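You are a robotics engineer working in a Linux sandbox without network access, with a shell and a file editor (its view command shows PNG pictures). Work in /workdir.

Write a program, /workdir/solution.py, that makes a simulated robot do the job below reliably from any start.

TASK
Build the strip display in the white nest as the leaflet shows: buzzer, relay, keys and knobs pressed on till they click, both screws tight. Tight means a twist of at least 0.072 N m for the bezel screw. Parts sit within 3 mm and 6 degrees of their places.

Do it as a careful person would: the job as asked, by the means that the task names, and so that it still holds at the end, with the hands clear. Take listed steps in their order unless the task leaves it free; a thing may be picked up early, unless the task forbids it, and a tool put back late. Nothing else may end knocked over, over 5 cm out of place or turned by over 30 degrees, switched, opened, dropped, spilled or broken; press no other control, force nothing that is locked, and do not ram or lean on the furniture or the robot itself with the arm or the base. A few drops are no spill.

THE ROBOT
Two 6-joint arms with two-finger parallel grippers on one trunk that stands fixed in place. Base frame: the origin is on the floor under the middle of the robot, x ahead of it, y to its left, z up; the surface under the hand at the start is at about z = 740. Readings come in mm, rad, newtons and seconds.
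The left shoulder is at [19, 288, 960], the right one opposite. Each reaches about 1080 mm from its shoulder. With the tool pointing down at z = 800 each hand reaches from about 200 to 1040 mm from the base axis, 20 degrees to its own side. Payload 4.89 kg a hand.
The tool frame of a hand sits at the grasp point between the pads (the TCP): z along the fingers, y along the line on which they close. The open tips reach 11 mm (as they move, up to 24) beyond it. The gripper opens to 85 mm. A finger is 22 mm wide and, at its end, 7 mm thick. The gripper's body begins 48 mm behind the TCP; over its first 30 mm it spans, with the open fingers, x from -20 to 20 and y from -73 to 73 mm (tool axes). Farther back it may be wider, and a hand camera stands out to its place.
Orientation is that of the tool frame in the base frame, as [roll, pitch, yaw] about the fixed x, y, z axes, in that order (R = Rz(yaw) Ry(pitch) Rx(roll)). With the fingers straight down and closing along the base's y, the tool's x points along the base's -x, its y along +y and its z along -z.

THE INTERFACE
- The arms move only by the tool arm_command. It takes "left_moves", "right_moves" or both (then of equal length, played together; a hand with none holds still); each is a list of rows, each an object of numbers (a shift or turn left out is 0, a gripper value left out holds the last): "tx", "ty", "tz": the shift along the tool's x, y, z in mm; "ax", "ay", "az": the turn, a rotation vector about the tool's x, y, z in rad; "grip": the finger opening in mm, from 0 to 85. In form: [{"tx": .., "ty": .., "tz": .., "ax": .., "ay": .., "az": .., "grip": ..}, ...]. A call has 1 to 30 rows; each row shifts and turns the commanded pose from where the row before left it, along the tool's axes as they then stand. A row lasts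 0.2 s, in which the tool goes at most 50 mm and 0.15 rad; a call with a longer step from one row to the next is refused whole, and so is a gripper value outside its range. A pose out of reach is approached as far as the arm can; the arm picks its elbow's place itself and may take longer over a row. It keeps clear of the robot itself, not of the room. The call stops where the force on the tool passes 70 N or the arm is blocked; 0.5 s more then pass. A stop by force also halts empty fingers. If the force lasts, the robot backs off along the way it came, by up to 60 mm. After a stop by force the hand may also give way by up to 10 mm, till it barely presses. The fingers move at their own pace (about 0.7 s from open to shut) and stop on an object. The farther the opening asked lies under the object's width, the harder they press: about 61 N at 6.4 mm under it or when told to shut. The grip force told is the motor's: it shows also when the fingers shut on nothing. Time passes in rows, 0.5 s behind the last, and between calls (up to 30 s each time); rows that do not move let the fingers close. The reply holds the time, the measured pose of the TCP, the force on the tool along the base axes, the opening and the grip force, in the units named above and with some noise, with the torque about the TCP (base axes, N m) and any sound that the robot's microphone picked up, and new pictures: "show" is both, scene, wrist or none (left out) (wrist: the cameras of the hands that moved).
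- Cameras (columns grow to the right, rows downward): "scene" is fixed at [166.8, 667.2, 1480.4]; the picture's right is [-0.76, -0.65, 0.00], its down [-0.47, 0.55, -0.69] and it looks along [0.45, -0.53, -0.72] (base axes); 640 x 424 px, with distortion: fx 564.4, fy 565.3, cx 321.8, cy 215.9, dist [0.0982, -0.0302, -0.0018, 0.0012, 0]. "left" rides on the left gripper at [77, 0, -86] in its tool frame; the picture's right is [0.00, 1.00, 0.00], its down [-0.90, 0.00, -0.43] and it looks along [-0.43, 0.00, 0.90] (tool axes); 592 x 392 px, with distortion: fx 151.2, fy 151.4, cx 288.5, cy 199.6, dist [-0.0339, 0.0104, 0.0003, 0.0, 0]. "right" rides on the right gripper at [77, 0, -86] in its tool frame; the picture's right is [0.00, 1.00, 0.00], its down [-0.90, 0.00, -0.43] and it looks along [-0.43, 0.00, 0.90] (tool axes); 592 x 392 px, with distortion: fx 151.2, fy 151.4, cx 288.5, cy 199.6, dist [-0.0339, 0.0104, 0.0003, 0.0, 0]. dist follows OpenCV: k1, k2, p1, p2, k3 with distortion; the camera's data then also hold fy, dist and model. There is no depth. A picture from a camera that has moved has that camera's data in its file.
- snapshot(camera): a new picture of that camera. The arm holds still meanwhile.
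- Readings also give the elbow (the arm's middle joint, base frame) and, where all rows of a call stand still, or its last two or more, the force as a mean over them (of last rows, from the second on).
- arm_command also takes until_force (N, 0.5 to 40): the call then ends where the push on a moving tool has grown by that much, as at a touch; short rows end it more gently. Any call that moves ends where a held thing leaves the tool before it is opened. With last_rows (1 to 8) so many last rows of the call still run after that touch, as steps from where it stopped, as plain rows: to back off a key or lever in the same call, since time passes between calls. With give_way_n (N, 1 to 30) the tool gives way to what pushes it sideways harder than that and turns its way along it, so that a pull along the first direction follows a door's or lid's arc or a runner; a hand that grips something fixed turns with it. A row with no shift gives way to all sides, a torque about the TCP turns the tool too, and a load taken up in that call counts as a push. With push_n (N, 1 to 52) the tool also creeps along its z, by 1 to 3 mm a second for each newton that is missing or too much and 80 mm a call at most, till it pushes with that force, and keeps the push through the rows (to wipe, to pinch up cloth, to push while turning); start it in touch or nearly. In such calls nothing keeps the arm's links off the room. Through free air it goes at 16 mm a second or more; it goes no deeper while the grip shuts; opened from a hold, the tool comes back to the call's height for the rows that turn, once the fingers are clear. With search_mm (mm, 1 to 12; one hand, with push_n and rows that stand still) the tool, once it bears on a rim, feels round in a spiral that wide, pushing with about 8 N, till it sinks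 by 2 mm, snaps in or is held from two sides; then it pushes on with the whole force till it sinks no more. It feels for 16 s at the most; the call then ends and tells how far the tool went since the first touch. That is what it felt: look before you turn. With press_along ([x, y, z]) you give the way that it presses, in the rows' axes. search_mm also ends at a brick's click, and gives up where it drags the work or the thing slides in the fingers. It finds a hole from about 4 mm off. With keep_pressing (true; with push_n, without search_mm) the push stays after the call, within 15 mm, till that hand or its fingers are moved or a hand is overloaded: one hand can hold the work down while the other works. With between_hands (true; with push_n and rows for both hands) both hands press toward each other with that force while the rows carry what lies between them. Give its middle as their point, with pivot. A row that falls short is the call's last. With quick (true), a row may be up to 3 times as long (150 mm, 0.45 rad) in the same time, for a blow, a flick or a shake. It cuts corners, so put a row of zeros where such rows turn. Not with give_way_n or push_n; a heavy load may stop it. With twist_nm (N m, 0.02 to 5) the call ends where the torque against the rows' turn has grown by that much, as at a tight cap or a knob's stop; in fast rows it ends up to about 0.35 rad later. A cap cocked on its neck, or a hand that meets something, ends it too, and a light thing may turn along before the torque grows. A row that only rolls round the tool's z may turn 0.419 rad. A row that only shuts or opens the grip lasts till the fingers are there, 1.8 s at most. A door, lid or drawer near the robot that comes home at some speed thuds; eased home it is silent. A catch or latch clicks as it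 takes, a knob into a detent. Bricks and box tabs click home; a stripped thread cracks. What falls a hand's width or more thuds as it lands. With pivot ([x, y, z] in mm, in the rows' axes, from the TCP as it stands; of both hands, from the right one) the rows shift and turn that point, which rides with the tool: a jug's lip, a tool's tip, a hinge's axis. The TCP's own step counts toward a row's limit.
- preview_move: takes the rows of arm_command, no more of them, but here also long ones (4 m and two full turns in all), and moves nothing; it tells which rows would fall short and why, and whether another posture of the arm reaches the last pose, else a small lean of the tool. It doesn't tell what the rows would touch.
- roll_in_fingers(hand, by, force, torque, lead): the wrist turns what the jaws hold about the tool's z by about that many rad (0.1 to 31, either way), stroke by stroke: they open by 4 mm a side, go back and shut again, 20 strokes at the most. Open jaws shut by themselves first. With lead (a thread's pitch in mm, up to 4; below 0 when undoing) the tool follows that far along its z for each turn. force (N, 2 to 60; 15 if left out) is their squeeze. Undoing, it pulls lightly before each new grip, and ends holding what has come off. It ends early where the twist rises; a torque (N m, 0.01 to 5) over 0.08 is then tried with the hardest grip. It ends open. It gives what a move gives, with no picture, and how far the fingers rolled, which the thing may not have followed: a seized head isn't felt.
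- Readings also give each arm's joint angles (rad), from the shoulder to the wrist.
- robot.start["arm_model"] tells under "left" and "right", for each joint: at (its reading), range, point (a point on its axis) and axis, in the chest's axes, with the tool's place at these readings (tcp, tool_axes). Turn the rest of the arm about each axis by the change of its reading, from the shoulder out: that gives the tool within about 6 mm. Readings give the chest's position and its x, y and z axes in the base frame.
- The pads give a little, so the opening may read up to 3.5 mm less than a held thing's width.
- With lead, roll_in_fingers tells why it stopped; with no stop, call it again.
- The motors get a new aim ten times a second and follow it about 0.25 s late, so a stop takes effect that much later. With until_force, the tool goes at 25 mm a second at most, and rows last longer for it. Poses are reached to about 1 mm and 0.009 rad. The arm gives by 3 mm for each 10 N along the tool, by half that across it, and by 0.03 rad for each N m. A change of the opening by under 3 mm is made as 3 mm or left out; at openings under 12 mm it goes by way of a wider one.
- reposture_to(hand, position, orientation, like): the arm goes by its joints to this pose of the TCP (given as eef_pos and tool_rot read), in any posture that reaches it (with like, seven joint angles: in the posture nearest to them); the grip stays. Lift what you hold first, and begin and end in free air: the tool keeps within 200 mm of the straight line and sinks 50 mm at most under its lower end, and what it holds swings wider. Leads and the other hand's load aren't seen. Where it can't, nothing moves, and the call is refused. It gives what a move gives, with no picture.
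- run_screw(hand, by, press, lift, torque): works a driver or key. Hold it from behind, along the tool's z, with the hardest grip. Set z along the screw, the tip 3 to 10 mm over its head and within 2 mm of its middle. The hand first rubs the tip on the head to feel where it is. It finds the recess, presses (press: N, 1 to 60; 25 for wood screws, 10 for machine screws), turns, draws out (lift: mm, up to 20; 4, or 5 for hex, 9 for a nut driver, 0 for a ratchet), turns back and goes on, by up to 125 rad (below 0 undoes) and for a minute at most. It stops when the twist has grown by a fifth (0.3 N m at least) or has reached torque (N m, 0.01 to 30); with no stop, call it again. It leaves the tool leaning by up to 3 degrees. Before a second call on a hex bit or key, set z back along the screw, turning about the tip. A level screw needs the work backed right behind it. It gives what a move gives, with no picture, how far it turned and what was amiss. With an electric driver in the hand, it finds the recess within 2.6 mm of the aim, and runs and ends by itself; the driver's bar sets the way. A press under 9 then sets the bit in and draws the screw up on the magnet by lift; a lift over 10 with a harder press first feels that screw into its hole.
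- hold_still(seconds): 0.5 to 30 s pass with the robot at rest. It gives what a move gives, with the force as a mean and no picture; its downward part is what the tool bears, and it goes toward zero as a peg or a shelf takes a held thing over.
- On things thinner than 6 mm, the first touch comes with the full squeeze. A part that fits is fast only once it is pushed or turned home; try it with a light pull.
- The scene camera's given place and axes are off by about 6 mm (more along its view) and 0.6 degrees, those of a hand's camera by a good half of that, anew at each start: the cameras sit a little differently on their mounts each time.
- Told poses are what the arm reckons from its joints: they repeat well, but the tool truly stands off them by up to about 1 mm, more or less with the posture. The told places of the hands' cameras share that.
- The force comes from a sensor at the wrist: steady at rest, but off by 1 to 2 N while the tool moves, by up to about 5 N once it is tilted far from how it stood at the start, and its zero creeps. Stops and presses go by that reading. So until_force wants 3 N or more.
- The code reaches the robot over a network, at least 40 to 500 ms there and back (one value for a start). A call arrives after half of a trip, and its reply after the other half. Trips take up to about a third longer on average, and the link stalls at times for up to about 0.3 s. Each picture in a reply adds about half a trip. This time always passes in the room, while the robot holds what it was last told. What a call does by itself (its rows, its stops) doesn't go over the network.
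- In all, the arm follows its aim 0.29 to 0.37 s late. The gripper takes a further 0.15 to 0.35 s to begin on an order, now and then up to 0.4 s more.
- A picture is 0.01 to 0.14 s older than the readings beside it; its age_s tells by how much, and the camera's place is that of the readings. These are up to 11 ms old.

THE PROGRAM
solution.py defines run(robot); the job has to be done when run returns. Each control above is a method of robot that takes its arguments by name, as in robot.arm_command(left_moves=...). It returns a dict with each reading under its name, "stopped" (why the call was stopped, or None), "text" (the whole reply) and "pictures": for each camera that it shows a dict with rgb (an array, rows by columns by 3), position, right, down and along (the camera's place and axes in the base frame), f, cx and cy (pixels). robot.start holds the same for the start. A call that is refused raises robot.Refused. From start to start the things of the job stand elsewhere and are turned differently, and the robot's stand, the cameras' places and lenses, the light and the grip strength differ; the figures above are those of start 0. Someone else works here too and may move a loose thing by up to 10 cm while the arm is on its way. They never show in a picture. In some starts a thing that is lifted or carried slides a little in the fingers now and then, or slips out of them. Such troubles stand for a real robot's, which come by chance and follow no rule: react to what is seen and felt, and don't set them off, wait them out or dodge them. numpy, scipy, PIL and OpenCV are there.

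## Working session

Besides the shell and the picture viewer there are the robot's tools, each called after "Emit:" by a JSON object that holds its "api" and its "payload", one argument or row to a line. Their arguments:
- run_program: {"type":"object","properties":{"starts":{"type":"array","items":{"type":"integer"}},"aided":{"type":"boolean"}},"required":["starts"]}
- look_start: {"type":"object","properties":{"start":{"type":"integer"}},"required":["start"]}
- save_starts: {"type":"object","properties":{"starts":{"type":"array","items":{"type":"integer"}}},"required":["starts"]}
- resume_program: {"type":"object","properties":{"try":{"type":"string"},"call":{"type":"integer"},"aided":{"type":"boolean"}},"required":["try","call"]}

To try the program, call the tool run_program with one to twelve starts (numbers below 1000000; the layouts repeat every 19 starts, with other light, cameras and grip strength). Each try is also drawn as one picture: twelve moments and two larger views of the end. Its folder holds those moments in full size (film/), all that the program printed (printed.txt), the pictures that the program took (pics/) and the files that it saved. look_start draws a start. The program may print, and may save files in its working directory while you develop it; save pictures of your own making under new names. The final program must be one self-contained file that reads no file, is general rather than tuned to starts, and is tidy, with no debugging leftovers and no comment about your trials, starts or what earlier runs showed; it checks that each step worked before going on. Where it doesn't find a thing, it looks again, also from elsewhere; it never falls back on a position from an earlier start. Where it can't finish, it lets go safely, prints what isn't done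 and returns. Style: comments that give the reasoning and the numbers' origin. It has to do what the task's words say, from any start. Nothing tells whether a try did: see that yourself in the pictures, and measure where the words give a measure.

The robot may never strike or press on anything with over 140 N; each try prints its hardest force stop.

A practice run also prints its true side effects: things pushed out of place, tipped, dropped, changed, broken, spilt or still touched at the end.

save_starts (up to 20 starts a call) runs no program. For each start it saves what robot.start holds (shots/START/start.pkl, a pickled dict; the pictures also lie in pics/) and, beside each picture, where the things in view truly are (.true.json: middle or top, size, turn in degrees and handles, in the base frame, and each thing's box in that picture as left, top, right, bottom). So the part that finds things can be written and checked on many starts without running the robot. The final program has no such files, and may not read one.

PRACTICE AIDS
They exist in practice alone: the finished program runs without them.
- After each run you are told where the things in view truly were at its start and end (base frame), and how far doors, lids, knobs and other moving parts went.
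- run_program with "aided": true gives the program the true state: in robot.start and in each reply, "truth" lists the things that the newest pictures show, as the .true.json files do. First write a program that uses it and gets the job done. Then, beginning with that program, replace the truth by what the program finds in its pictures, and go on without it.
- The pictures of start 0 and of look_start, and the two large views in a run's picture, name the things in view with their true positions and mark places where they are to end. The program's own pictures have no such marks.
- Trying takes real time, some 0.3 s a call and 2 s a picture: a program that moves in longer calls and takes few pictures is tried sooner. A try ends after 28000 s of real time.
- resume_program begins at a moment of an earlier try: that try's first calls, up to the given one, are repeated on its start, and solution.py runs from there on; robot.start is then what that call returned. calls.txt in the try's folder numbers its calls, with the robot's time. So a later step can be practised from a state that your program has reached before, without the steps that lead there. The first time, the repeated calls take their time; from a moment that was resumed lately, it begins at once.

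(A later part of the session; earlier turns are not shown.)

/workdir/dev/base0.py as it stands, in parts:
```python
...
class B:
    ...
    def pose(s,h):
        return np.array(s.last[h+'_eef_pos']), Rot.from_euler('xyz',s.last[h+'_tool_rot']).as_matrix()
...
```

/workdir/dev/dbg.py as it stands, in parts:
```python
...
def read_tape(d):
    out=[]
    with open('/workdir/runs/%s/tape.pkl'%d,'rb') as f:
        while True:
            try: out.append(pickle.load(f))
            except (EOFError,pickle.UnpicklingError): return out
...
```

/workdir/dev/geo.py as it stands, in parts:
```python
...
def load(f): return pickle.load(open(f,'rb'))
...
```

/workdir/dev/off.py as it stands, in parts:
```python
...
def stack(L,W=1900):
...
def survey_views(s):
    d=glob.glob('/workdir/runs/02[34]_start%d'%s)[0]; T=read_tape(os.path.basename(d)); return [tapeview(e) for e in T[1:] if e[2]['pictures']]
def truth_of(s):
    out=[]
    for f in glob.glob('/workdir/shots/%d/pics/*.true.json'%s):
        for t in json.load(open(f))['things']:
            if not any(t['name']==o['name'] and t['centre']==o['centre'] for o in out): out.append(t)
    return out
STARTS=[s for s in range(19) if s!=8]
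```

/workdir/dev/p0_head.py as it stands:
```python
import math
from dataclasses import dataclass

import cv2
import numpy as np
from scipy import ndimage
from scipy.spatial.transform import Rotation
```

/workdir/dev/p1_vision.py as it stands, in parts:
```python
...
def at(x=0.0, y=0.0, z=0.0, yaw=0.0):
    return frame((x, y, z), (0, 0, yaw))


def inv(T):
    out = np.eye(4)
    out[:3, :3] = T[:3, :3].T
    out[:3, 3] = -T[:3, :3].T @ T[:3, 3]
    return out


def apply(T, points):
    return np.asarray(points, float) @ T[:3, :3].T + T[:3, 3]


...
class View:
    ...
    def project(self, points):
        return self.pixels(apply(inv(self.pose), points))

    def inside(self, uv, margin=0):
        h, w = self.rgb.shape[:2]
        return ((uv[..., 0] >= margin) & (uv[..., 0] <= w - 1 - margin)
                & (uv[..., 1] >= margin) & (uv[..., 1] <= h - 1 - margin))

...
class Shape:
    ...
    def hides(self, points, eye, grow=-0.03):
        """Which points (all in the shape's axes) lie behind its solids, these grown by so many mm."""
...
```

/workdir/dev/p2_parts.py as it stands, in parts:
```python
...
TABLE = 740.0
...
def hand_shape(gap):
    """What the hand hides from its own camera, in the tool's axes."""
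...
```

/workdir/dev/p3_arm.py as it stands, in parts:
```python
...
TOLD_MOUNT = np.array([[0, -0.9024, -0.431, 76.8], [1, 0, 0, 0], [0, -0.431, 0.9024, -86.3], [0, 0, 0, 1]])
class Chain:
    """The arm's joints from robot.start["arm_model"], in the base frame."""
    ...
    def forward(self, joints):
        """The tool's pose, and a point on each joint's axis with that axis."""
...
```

View /workdir/tmp/o.png

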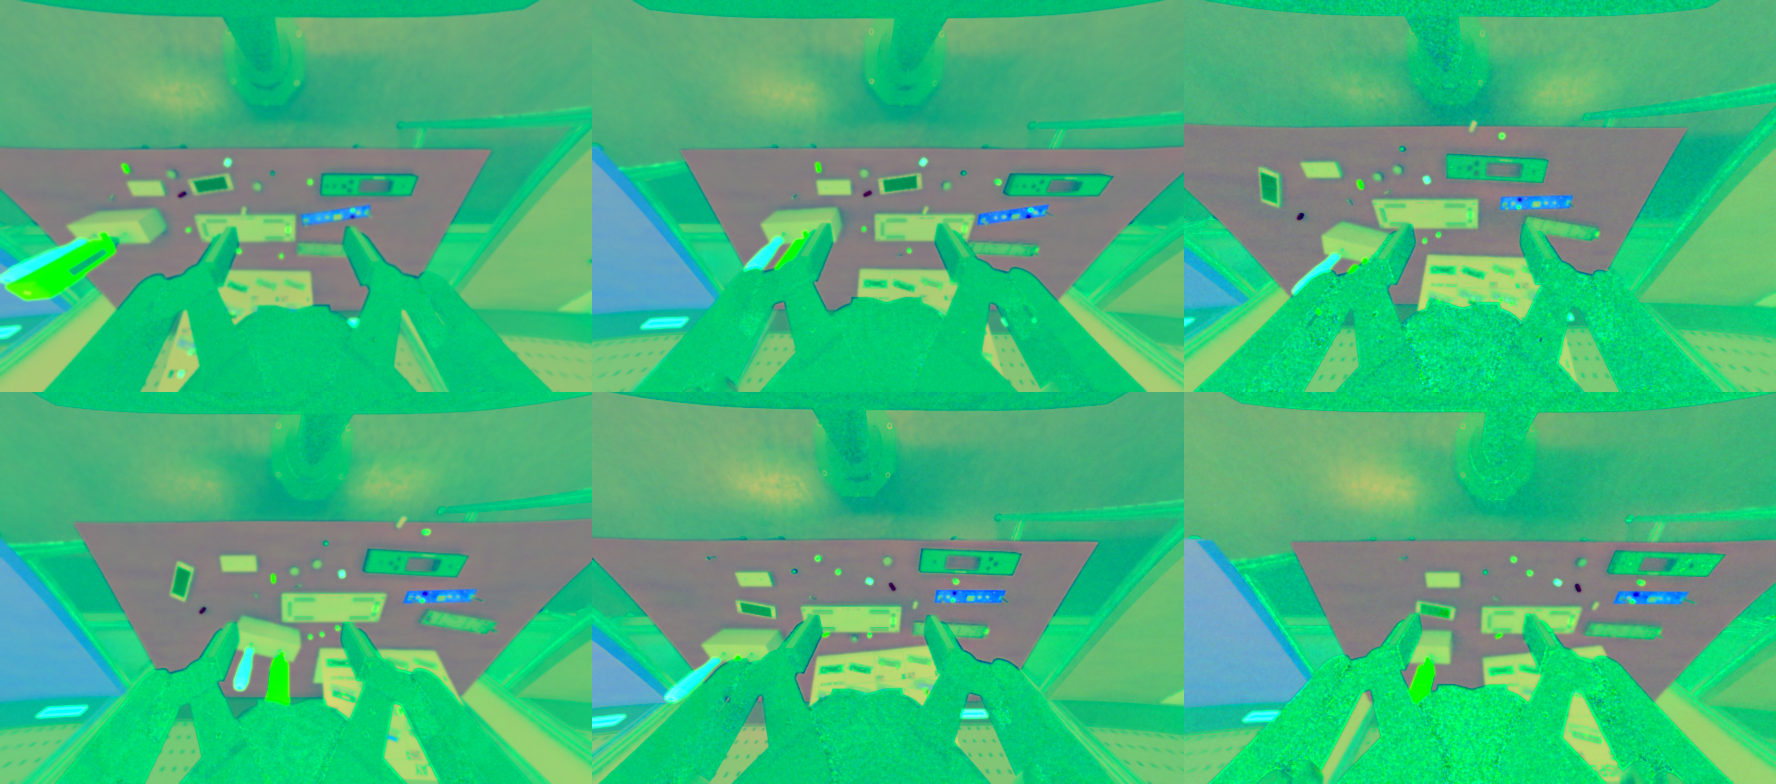

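```bash
cd /workdir && cat > tmp/col.py <<'E'
exec(open('/workdir/dev/off.py').read())
def grid(c,half,step,z):
    xs=np.arange(-half[0],half[0],step)+c[0]; ys=np.arange(-half[1],half[1],step)+c[1]
    return np.stack(np.broadcast_arrays(xs[:,None],ys[None],z),-1)
def shows(v,P):
    return v.inside(v.project(P),2)&~hand_shape(v.gap).hides(apply(inv(v.tool),P.reshape(-1,3)),TOLD_MOUNT[:3,3],3).reshape(P.shape[:-1])
def tint(v):
    c=np.log(cv2.GaussianBlur(v.rgb,(0,0),.6)+6)
    f=np.stack([c.mean(2),c[...,0]-c[...,2],c[...,1]-(c[...,0]+c[...,2])/2],-1)
    s=cv2.resize(f,None,fx=.25,fy=.25,interpolation=cv2.INTER_AREA)
    P=grid(v.pose[:2,3]+(80,0),(200,250),10,TABLE); uv=(v.project(P)[shows(v,P)]/4).astype(int); q=s[uv[:,1],uv[:,0]]
    q=q[q[:,0]>np.percentile(q[:,0],25)]; ref=np.median(q[q[:,1]<np.percentile(q[:,1],40)],0)
    m=((np.hypot(s[...,1]-ref[1],s[...,2]-ref[2])<.08)&(abs(s[...,0]-ref[0])<.5)).astype(np.float32)
    loc=(cv2.GaussianBlur(s*m[...,None],(0,0),4)+.02*ref)/(cv2.GaussianBlur(m,(0,0),4)[...,None]+.02)
    return (f-cv2.resize(loc,f.shape[1::-1])).astype(np.float32),ref
if __name__=='__main__':
    from collections import defaultdict
    D=defaultdict(list); ims=[]
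    for s in STARTS:
        V=survey_views(s); TT=[tint(v) for v in V]
        if s in (2,16,10):
            for i in (2,6): ims.append(np.clip(128+TT[i][0][100:300,100:500]*[150,300,400],0,255).astype(np.uint8)[...,::-1]); ims[-1]=cv2.resize(ims[-1],None,fx=2.2,fy=2.2)
        for t in truth_of(s):
            p=np.array(t['centre']); i=np.argmin([np.linalg.norm(v.pose[:2,3]+(40,0)-p[:2]) for v in V]); u=V[i].project(p).round().astype(int)
            if t['size'][0]>30:
                P=apply(at(*p,math.radians(t['yaw'])),grid((0,0),np.array(t['size'][:2])/2-6,2,0.)); uv=V[i].project(P)[shows(V[i],P)].round().astype(int); w=TT[i][0][uv[:,1],uv[:,0]]; D[t['name']].append(np.r_[np.median(w,0),0]); continue
            w=TT[i][0][u[1]-5:u[1]+6,u[0]-5:u[0]+6].reshape(-1,3); n=np.linalg.norm(w*[.3,1,1],axis=1); D[t['name']].append(np.r_[w[n>.6*n.max()].mean(0),(n>.5*n.max()).sum()])
    for k,v in D.items(): print('%-14s'%k,np.min(v,0),np.median(v,0),np.max(v,0))
    cv2.imwrite('tmp/o.png',stack(ims,1800))
E
python3 tmp/col.py
```

```text
rear housing   [-0.2   0.26 -0.04  0.  ] [-0.08  0.28 -0.04  0.  ] [ 0.11  0.3  -0.03  0.  ]
circuit board  [-0.81 -0.03  0.25  0.  ] [-0.62  0.08  0.36  0.  ] [-0.44  0.17  0.52  0.  ]
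orange spacer  [-0.5   0.61 -0.14 12.  ] [-0.3   0.86 -0.1  17.  ] [-0.15  1.21 -0.06 30.  ]
screen module  [-1.05 -0.01 -0.13  0.  ] [-0.87  0.09 -0.1   0.  ] [-0.5   0.17 -0.06  0.  ]
front bezel    [-0.98  0.24 -0.04  0.  ] [-0.8   0.26 -0.04  0.  ] [-0.64  0.28 -0.03  0.  ]
round buzzer   [-0.94  0.09 -0.02 12.  ] [-0.81  0.18 -0.01 17.5 ] [-0.66  0.29 -0.   34.  ]
yellow relay   [-0.17  0.8   0.19 21.  ] [-0.11  1.13  0.28 28.  ] [-0.04  1.35  0.35 71.  ]
red key cap    [-0.62  0.66 -0.43 23.  ] [-0.52  0.93 -0.39 32.  ] [-0.36  1.09 -0.3  50.  ]
blue key cap   [-0.61 -0.69 -0.16 26.  ] [-0.44 -0.57 -0.14 32.5 ] [-0.4  -0.46 -0.12 45.  ]
white key cap  [-0.07  0.2  -0.03 39.  ] [ 0.17  0.24 -0.02 50.5 ] [ 0.28  0.3  -0.01 77.  ]
bezel screw    [-0.48 -0.02 -0.02 11.  ] [-0.26  0.07 -0.01 22.  ] [-0.08  0.12  0.01 61.  ]
silver knob    [-0.1   0.17 -0.03 42.  ] [-0.05  0.25 -0.03 58.  ] [  0.39   0.29  -0.02 105.  ]
```

View /workdir/tmp/o.png

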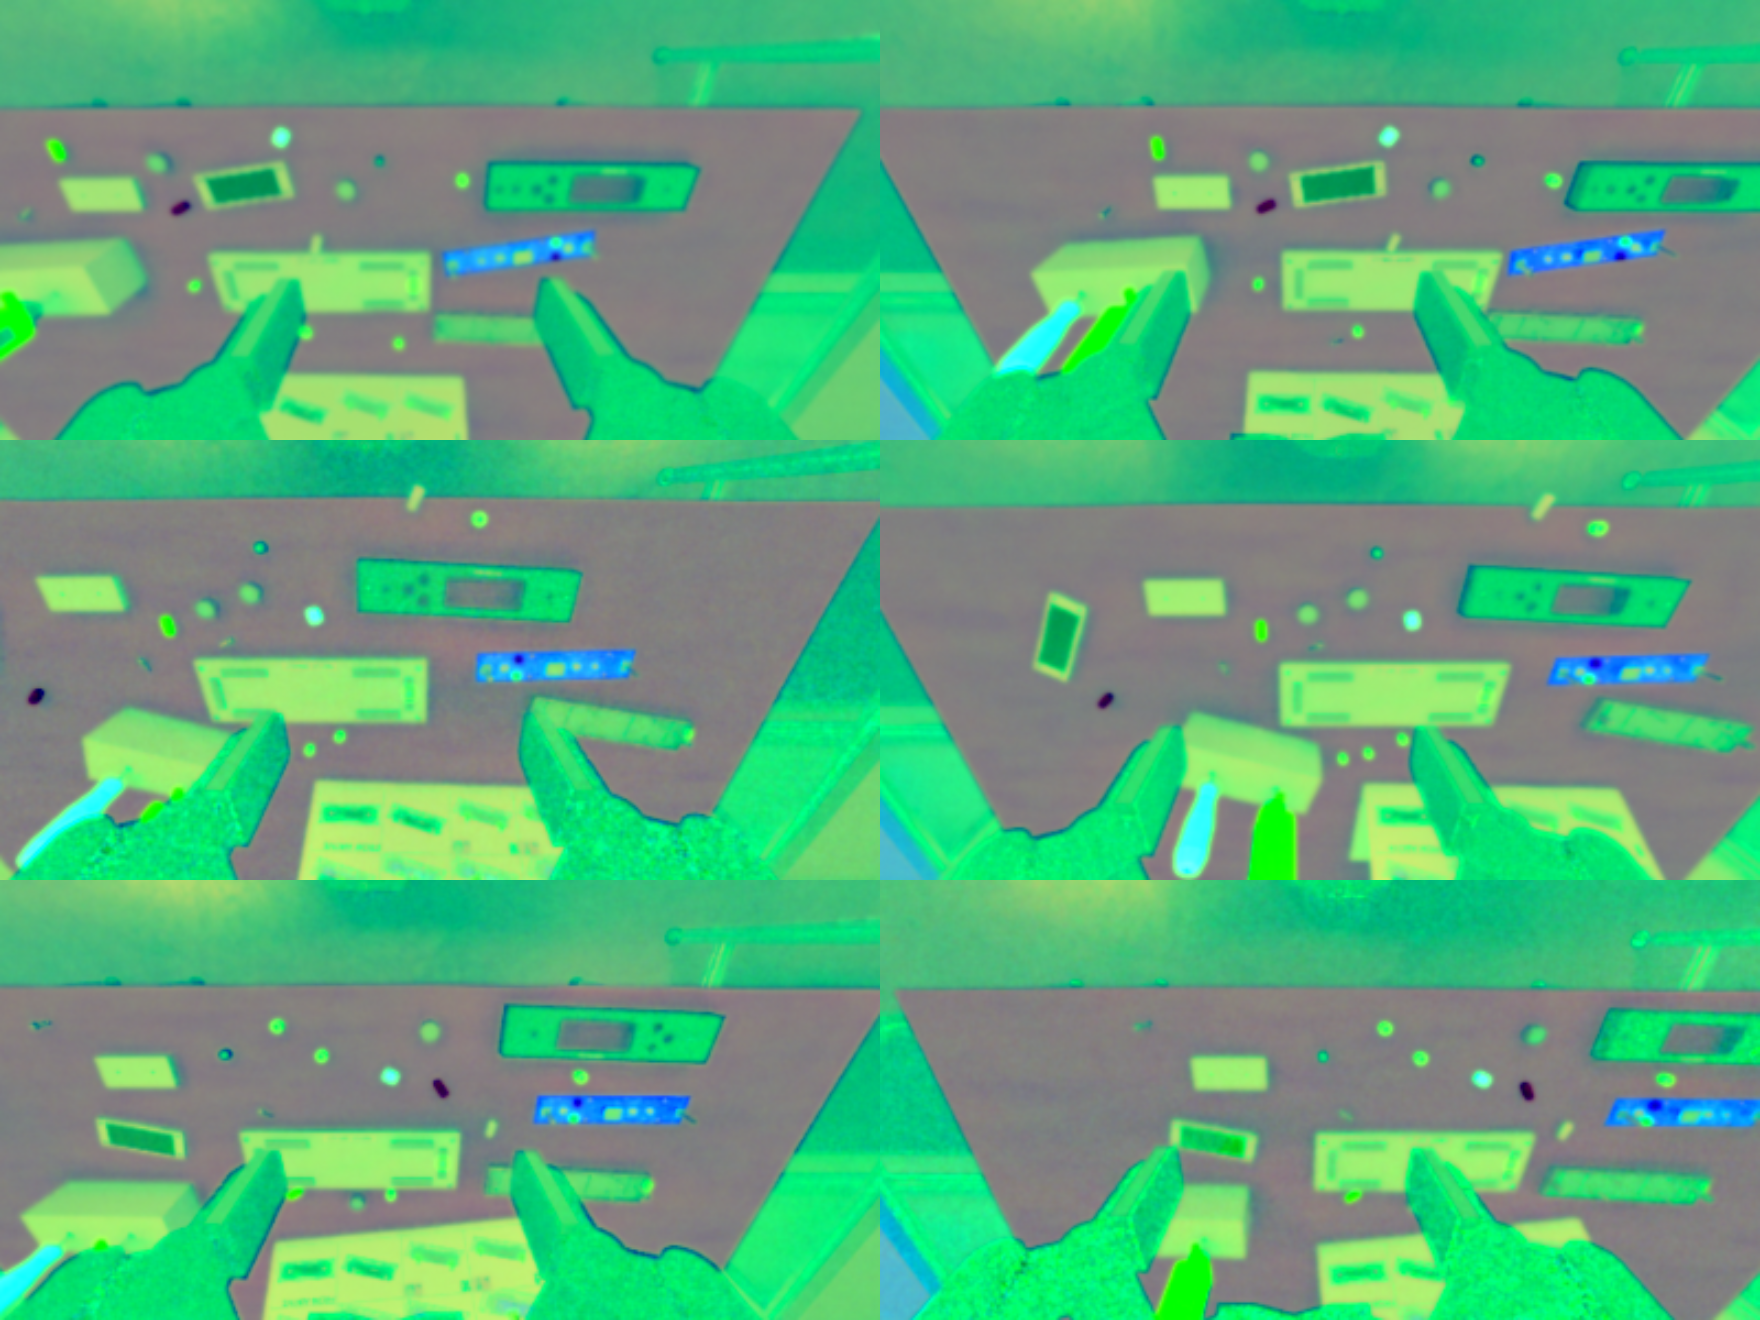

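```bash
cd /workdir && mkdir -p old && cp dev/p*.py old/ && python3 - <<'E'
exec(open('/workdir/dev/off.py').read())
import pickle
st=pickle.load(open('shots/13/start.pkl','rb'))
for s in ('left','right'):
    m=st['arm_model'][s]; c=Chain(m,st); q=np.array(st[s+'_joint angles'])[c.used]; T,P,A=c.forward(q)
    print(s,c.range.T,q); print(P); print(A); print(apply(inv(T),P))
print([k for k in st])
L=[cv2.imread(f) for f in sorted(glob.glob('runs/024_start13/film/*'))[-2:]]; print(sorted(os.listdir('runs/024_start13/film')),[l.shape for l in L])
cv2.imwrite('tmp/o.png',stack(L+[cv2.imread(sorted(glob.glob('runs/022_start0/film/*'))[i]) for i in (3,8)],1800))
E
```

```text
left [[-2.97 -1.66  0.03 -1.15 -2.97 -3.05]
 [ 2.97  1.95  2.86  4.76  2.97  3.05]] [0.24 0.11 1.76 1.87 1.57 0.24]
[[  59.8   420.    960.  ]
 [  27.08  285.88  960.  ]
 [ 104.32  401.95 1382.31]
 [ 468.23  313.27 1266.78]
 [ 438.21  189.85 1266.78]
 [ 535.45  166.18 1166.89]]
[[ 0.    0.   -1.  ]
 [ 0.24  0.97  0.  ]
 [ 0.24  0.97 -0.  ]
 [-0.24 -0.97 -0.  ]
 [ 0.97 -0.24  0.  ]
 [-0.    0.    1.  ]]
[[ 475.86  253.8    64.37]
 [ 508.57  119.68   64.34]
 [ 430.96  235.75 -357.9 ]
 [  67.15  147.09 -242.05]
 [  97.17   23.66 -242.08]
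 [   0.01    0.   -142.1 ]]
right [[-2.97 -1.66  0.03 -1.15 -2.97 -3.05]
 [ 2.97  1.95  2.86  4.76  2.97  3.05]] [0.03 0.24 1.6  1.84 1.57 0.03]
[[  59.8  -420.    960.  ]
 [  55.66 -282.1   960.  ]
 [ 161.78 -409.89 1372.48]
 [ 539.01 -398.6  1266.31]
 [ 535.17 -271.61 1266.31]
 [ 635.11 -268.85 1166.34]]
[[ 0.    0.    1.  ]
 [-0.03  1.    0.  ]
 [-0.03  1.    0.  ]
 [ 0.03 -1.    0.  ]
 [-1.   -0.03  0.  ]
 [ 0.   -0.   -1.  ]]
[[ 575.67 -149.47   64.64]
 [ 579.53  -11.57   64.33]
 [ 473.64 -140.5  -347.85]
 [  96.4  -129.74 -241.68]
 [  99.97   -2.74 -241.97]
 [   0.04    0.04 -142.  ]]
['stopped', 'text', 'clock', 'left_eef_pos', 'left_tool_rot', 'left_wrist_force', 'left_moment', 'left_finger_gap', 'left_gripper_force', 'left_joint angles', 'left_elbow', 'right_eef_pos', 'right_tool_rot', 'right_wrist_force', 'right_moment', 'right_finger_gap', 'right_gripper_force', 'right_joint angles', 'right_elbow', 'chest position', 'chest axes', 'pictures', 'arm_model']
['00_0s.png', '01_0s.png', '02_7s.png', '03_7s.png', '04_7s.png', '05_14s.png', '06_14s.png', '07_21s.png', '08_21s.png', '09_21s.png', '10_26s.png', '11_26s.png'] [(400, 640, 3), (400, 640, 3)]
```

View /workdir/tmp/o.png

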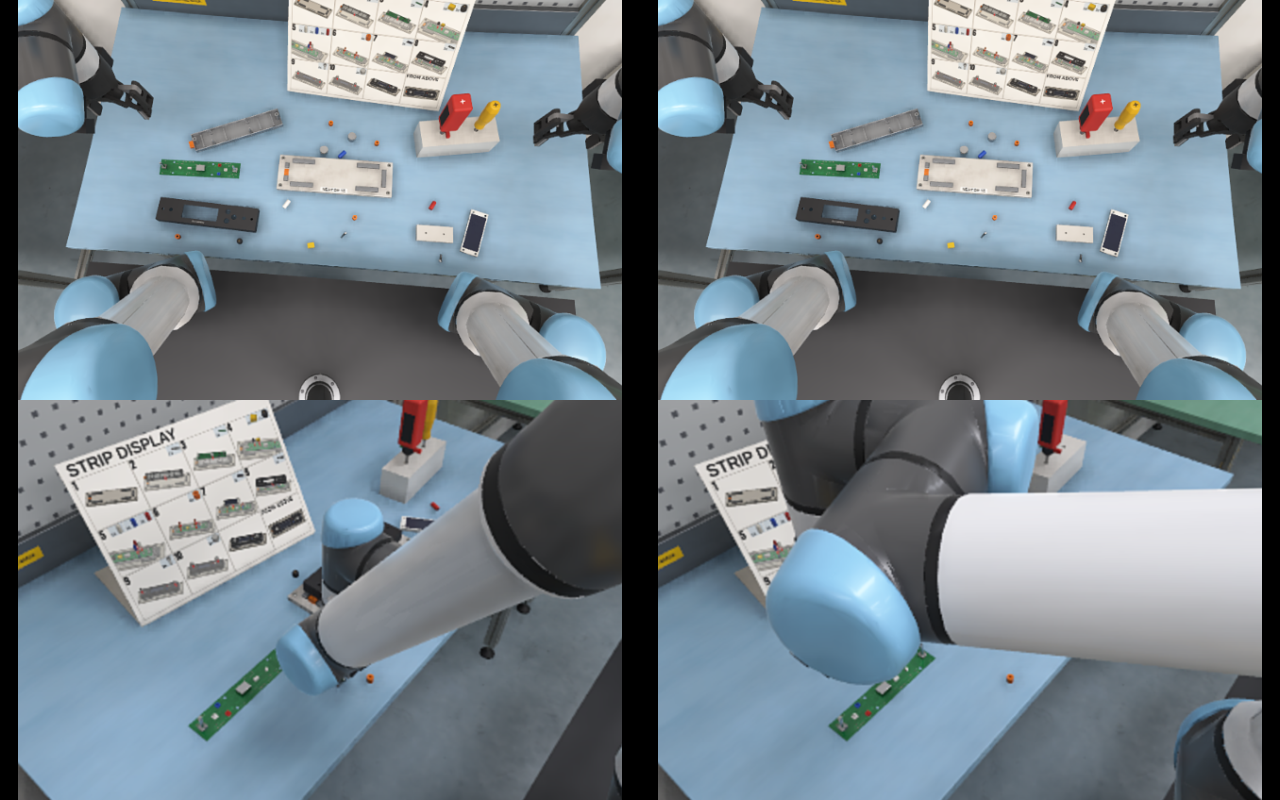

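```bash
cd /workdir && python3 - <<'E'
exec(open('/workdir/dev/off.py').read())
T=read_tape('019_start0')
for n in range(92,110):
    e=T[n]; r=e[2]
    if isinstance(r,str): continue
    print(n,e[0],len(e[1].get('right_moves',[])),r['right_eef_pos'],r['right_tool_rot'],r['right_wrist_force'],r.get('right_mean force'),r['right_moment'],r['right_finger_gap'],r['stopped'])
# plate edge
for s in (13,0):
  V=survey_views(s); R=[]
  for i in (1,2):
    v=V[i]; col=v.rgb[:60,285:293].mean((1,2)); k=np.argmax(np.diff(col))+.5
    d=cv2.undistortPoints(np.array([[[289.,k]]]),np.array([[v.focal[0],0,v.centre[0]],[0,v.focal[1],v.centre[1]],[0,0,1]]),v.dist)[0,0]; d=v.pose[:3,:3]@np.r_[d,1]; print(k,v.pose[:3,3],[(z,round(v.pose[0,3]+d[0]/d[2]*(z-v.pose[2,3]))) for z in (780,797)])
L=[]
for s in STARTS:
    V=survey_views(s); v=V[7]; c=v.rgb; m=(c[...,0]>1.8*c[...,1])&(c[...,0]>70); lab,n=ndimage.label(m); m=lab==np.argmax(np.bincount(lab[m])); yy,xx=np.nonzero(m); y0=yy.min(); x0=int(xx[yy<y0+4].mean())
    im=cv2.resize(c[y0-15:y0+45,x0-35:x0+35,::-1].astype(np.uint8),None,fx=4,fy=4,interpolation=cv2.INTER_CUBIC); cv2.putText(im,str(s),(5,25),0,.8,(0,255,255),2); L.append(im)
cv2.imwrite('tmp/o.png',stack(L,1700))
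E
```

```text
92 arm_command 13 [720.9, -308.7, 935.2] [-3.141, -0.002, 1.66] [0.6, 0.1, 1.1] None [-0.03, 0.1, 0.01] 70.4 None
93 arm_command 2 [721.6, -308.8, 935.8] [3.135, 0.002, 1.66] [2.8, -0.2, 2.3] [1.53, 0.36, 2.3] [-0.02, -0.13, 0.03] 41.9 None
94 arm_command 8 [721.0, -308.6, 1004.7] [-3.138, 0.003, 1.66] [0.3, -0.5, -3.3] None [0.05, 0.04, 0.0] 41.9 None
95 arm_command 13 [655.5, 71.5, 974.6] [-3.139, 0.002, 1.571] [-0.3, -0.8, 6.8] None [-0.03, 0.16, 0.0] 41.9 None
96 arm_command 25 [655.6, 71.8, 974.7] [-3.141, 0.002, 1.572] [0.3, -0.4, -1.0] None [0.06, -0.02, 0.0] 41.9 stopped in row 5 (right hand): the force on the tool changed by as much as was asked; the commanded pose now lies on the row's line, as far along as the tool got
97 arm_command 1 [655.5, 70.4, 998.9] [-3.139, 0.003, 1.571] [0.7, -0.7, -3.0] None [0.08, 0.1, 0.0] 41.9 None
98 arm_command 5 [635.3, 112.2, 989.9] [-3.139, 0.002, 1.572] [0.5, -0.2, -2.9] None [0.02, 0.07, 0.01] 41.9 None
99 run_screw 0 [634.3, 111.9, 970.6] [3.14, 0.007, 1.574] [0.3, -0.1, -2.6] None [-0.02, 0.06, 0.01] 41.9 it turns freely and follows no thread
100 arm_command 2 [634.3, 111.9, 970.4] [3.14, 0.007, 1.574] [0.1, -0.4, -2.5] [0.2, -0.1, -2.7] [0.03, 0.04, 0.01] 41.9 None
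101 arm_command 2 [634.8, 112.1, 995.3] [3.14, 0.007, 1.574] [0.4, 0.1, -3.3] None [-0.04, 0.06, 0.01] 41.9 None
102 arm_command 8 [634.4, -111.4, 989.6] [3.138, 0.004, 1.574] [0.2, -0.3, -2.6] None [0.04, 0.04, 0.02] 41.9 None
103 run_screw 0 [633.2, -112.5, 976.1] [3.136, 0.003, 1.593] [-0.2, -0.1, -4.0] None [0.0, 0.09, 0.09] 41.9 the twist has grown
104 arm_command 2 [633.3, -112.5, 976.1] [3.136, 0.003, 1.593] [-0.1, -0.1, -4.2] [-0.09, -0.08, -4.18] [0.02, 0.11, 0.09] 41.9 None
105 arm_command 2 [633.1, -112.5, 1001.3] [3.138, 0.003, 1.593] [-0.3, 0.1, -5.0] None [0.04, 0.1, 0.09] 41.9 None
106 arm_command 8 [720.9, -309.2, 991.7] [3.133, 0.007, 1.658] [-0.5, -0.7, -2.8] None [-0.02, 0.25, 0.02] 41.9 None
107 arm_command 29 [721.8, -308.8, 936.0] [3.133, 0.005, 1.658] [-0.9, -1.0, 2.8] None [-0.08, 0.23, 0.01] 41.9 None
108 arm_command 1 [721.5, -309.0, 936.1] [3.131, 0.005, 1.658] [0.4, -0.5, 0.5] [0.31, -0.36, 0.2] [0.05, 0.08, 0.02] 70.4 None
109 arm_command 2 [722.0, -308.7, 1014.0] [3.131, 0.005, 1.658] [0.1, 0.2, 0.4] None [-0.06, 0.03, 0.0] 70.4 None
7.5 [ 623.42  130.32 1131.63] [(780, 444), (797, 453)]
20.5 [ 352.86  130.62 1131.17] [(780, 189), (797, 197)]
55.5 [ 623.24  128.68 1131.64] [(780, 504), (797, 510)]
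17.5 [ 353.05  130.25 1130.86] [(780, 186), (797, 194)]
```

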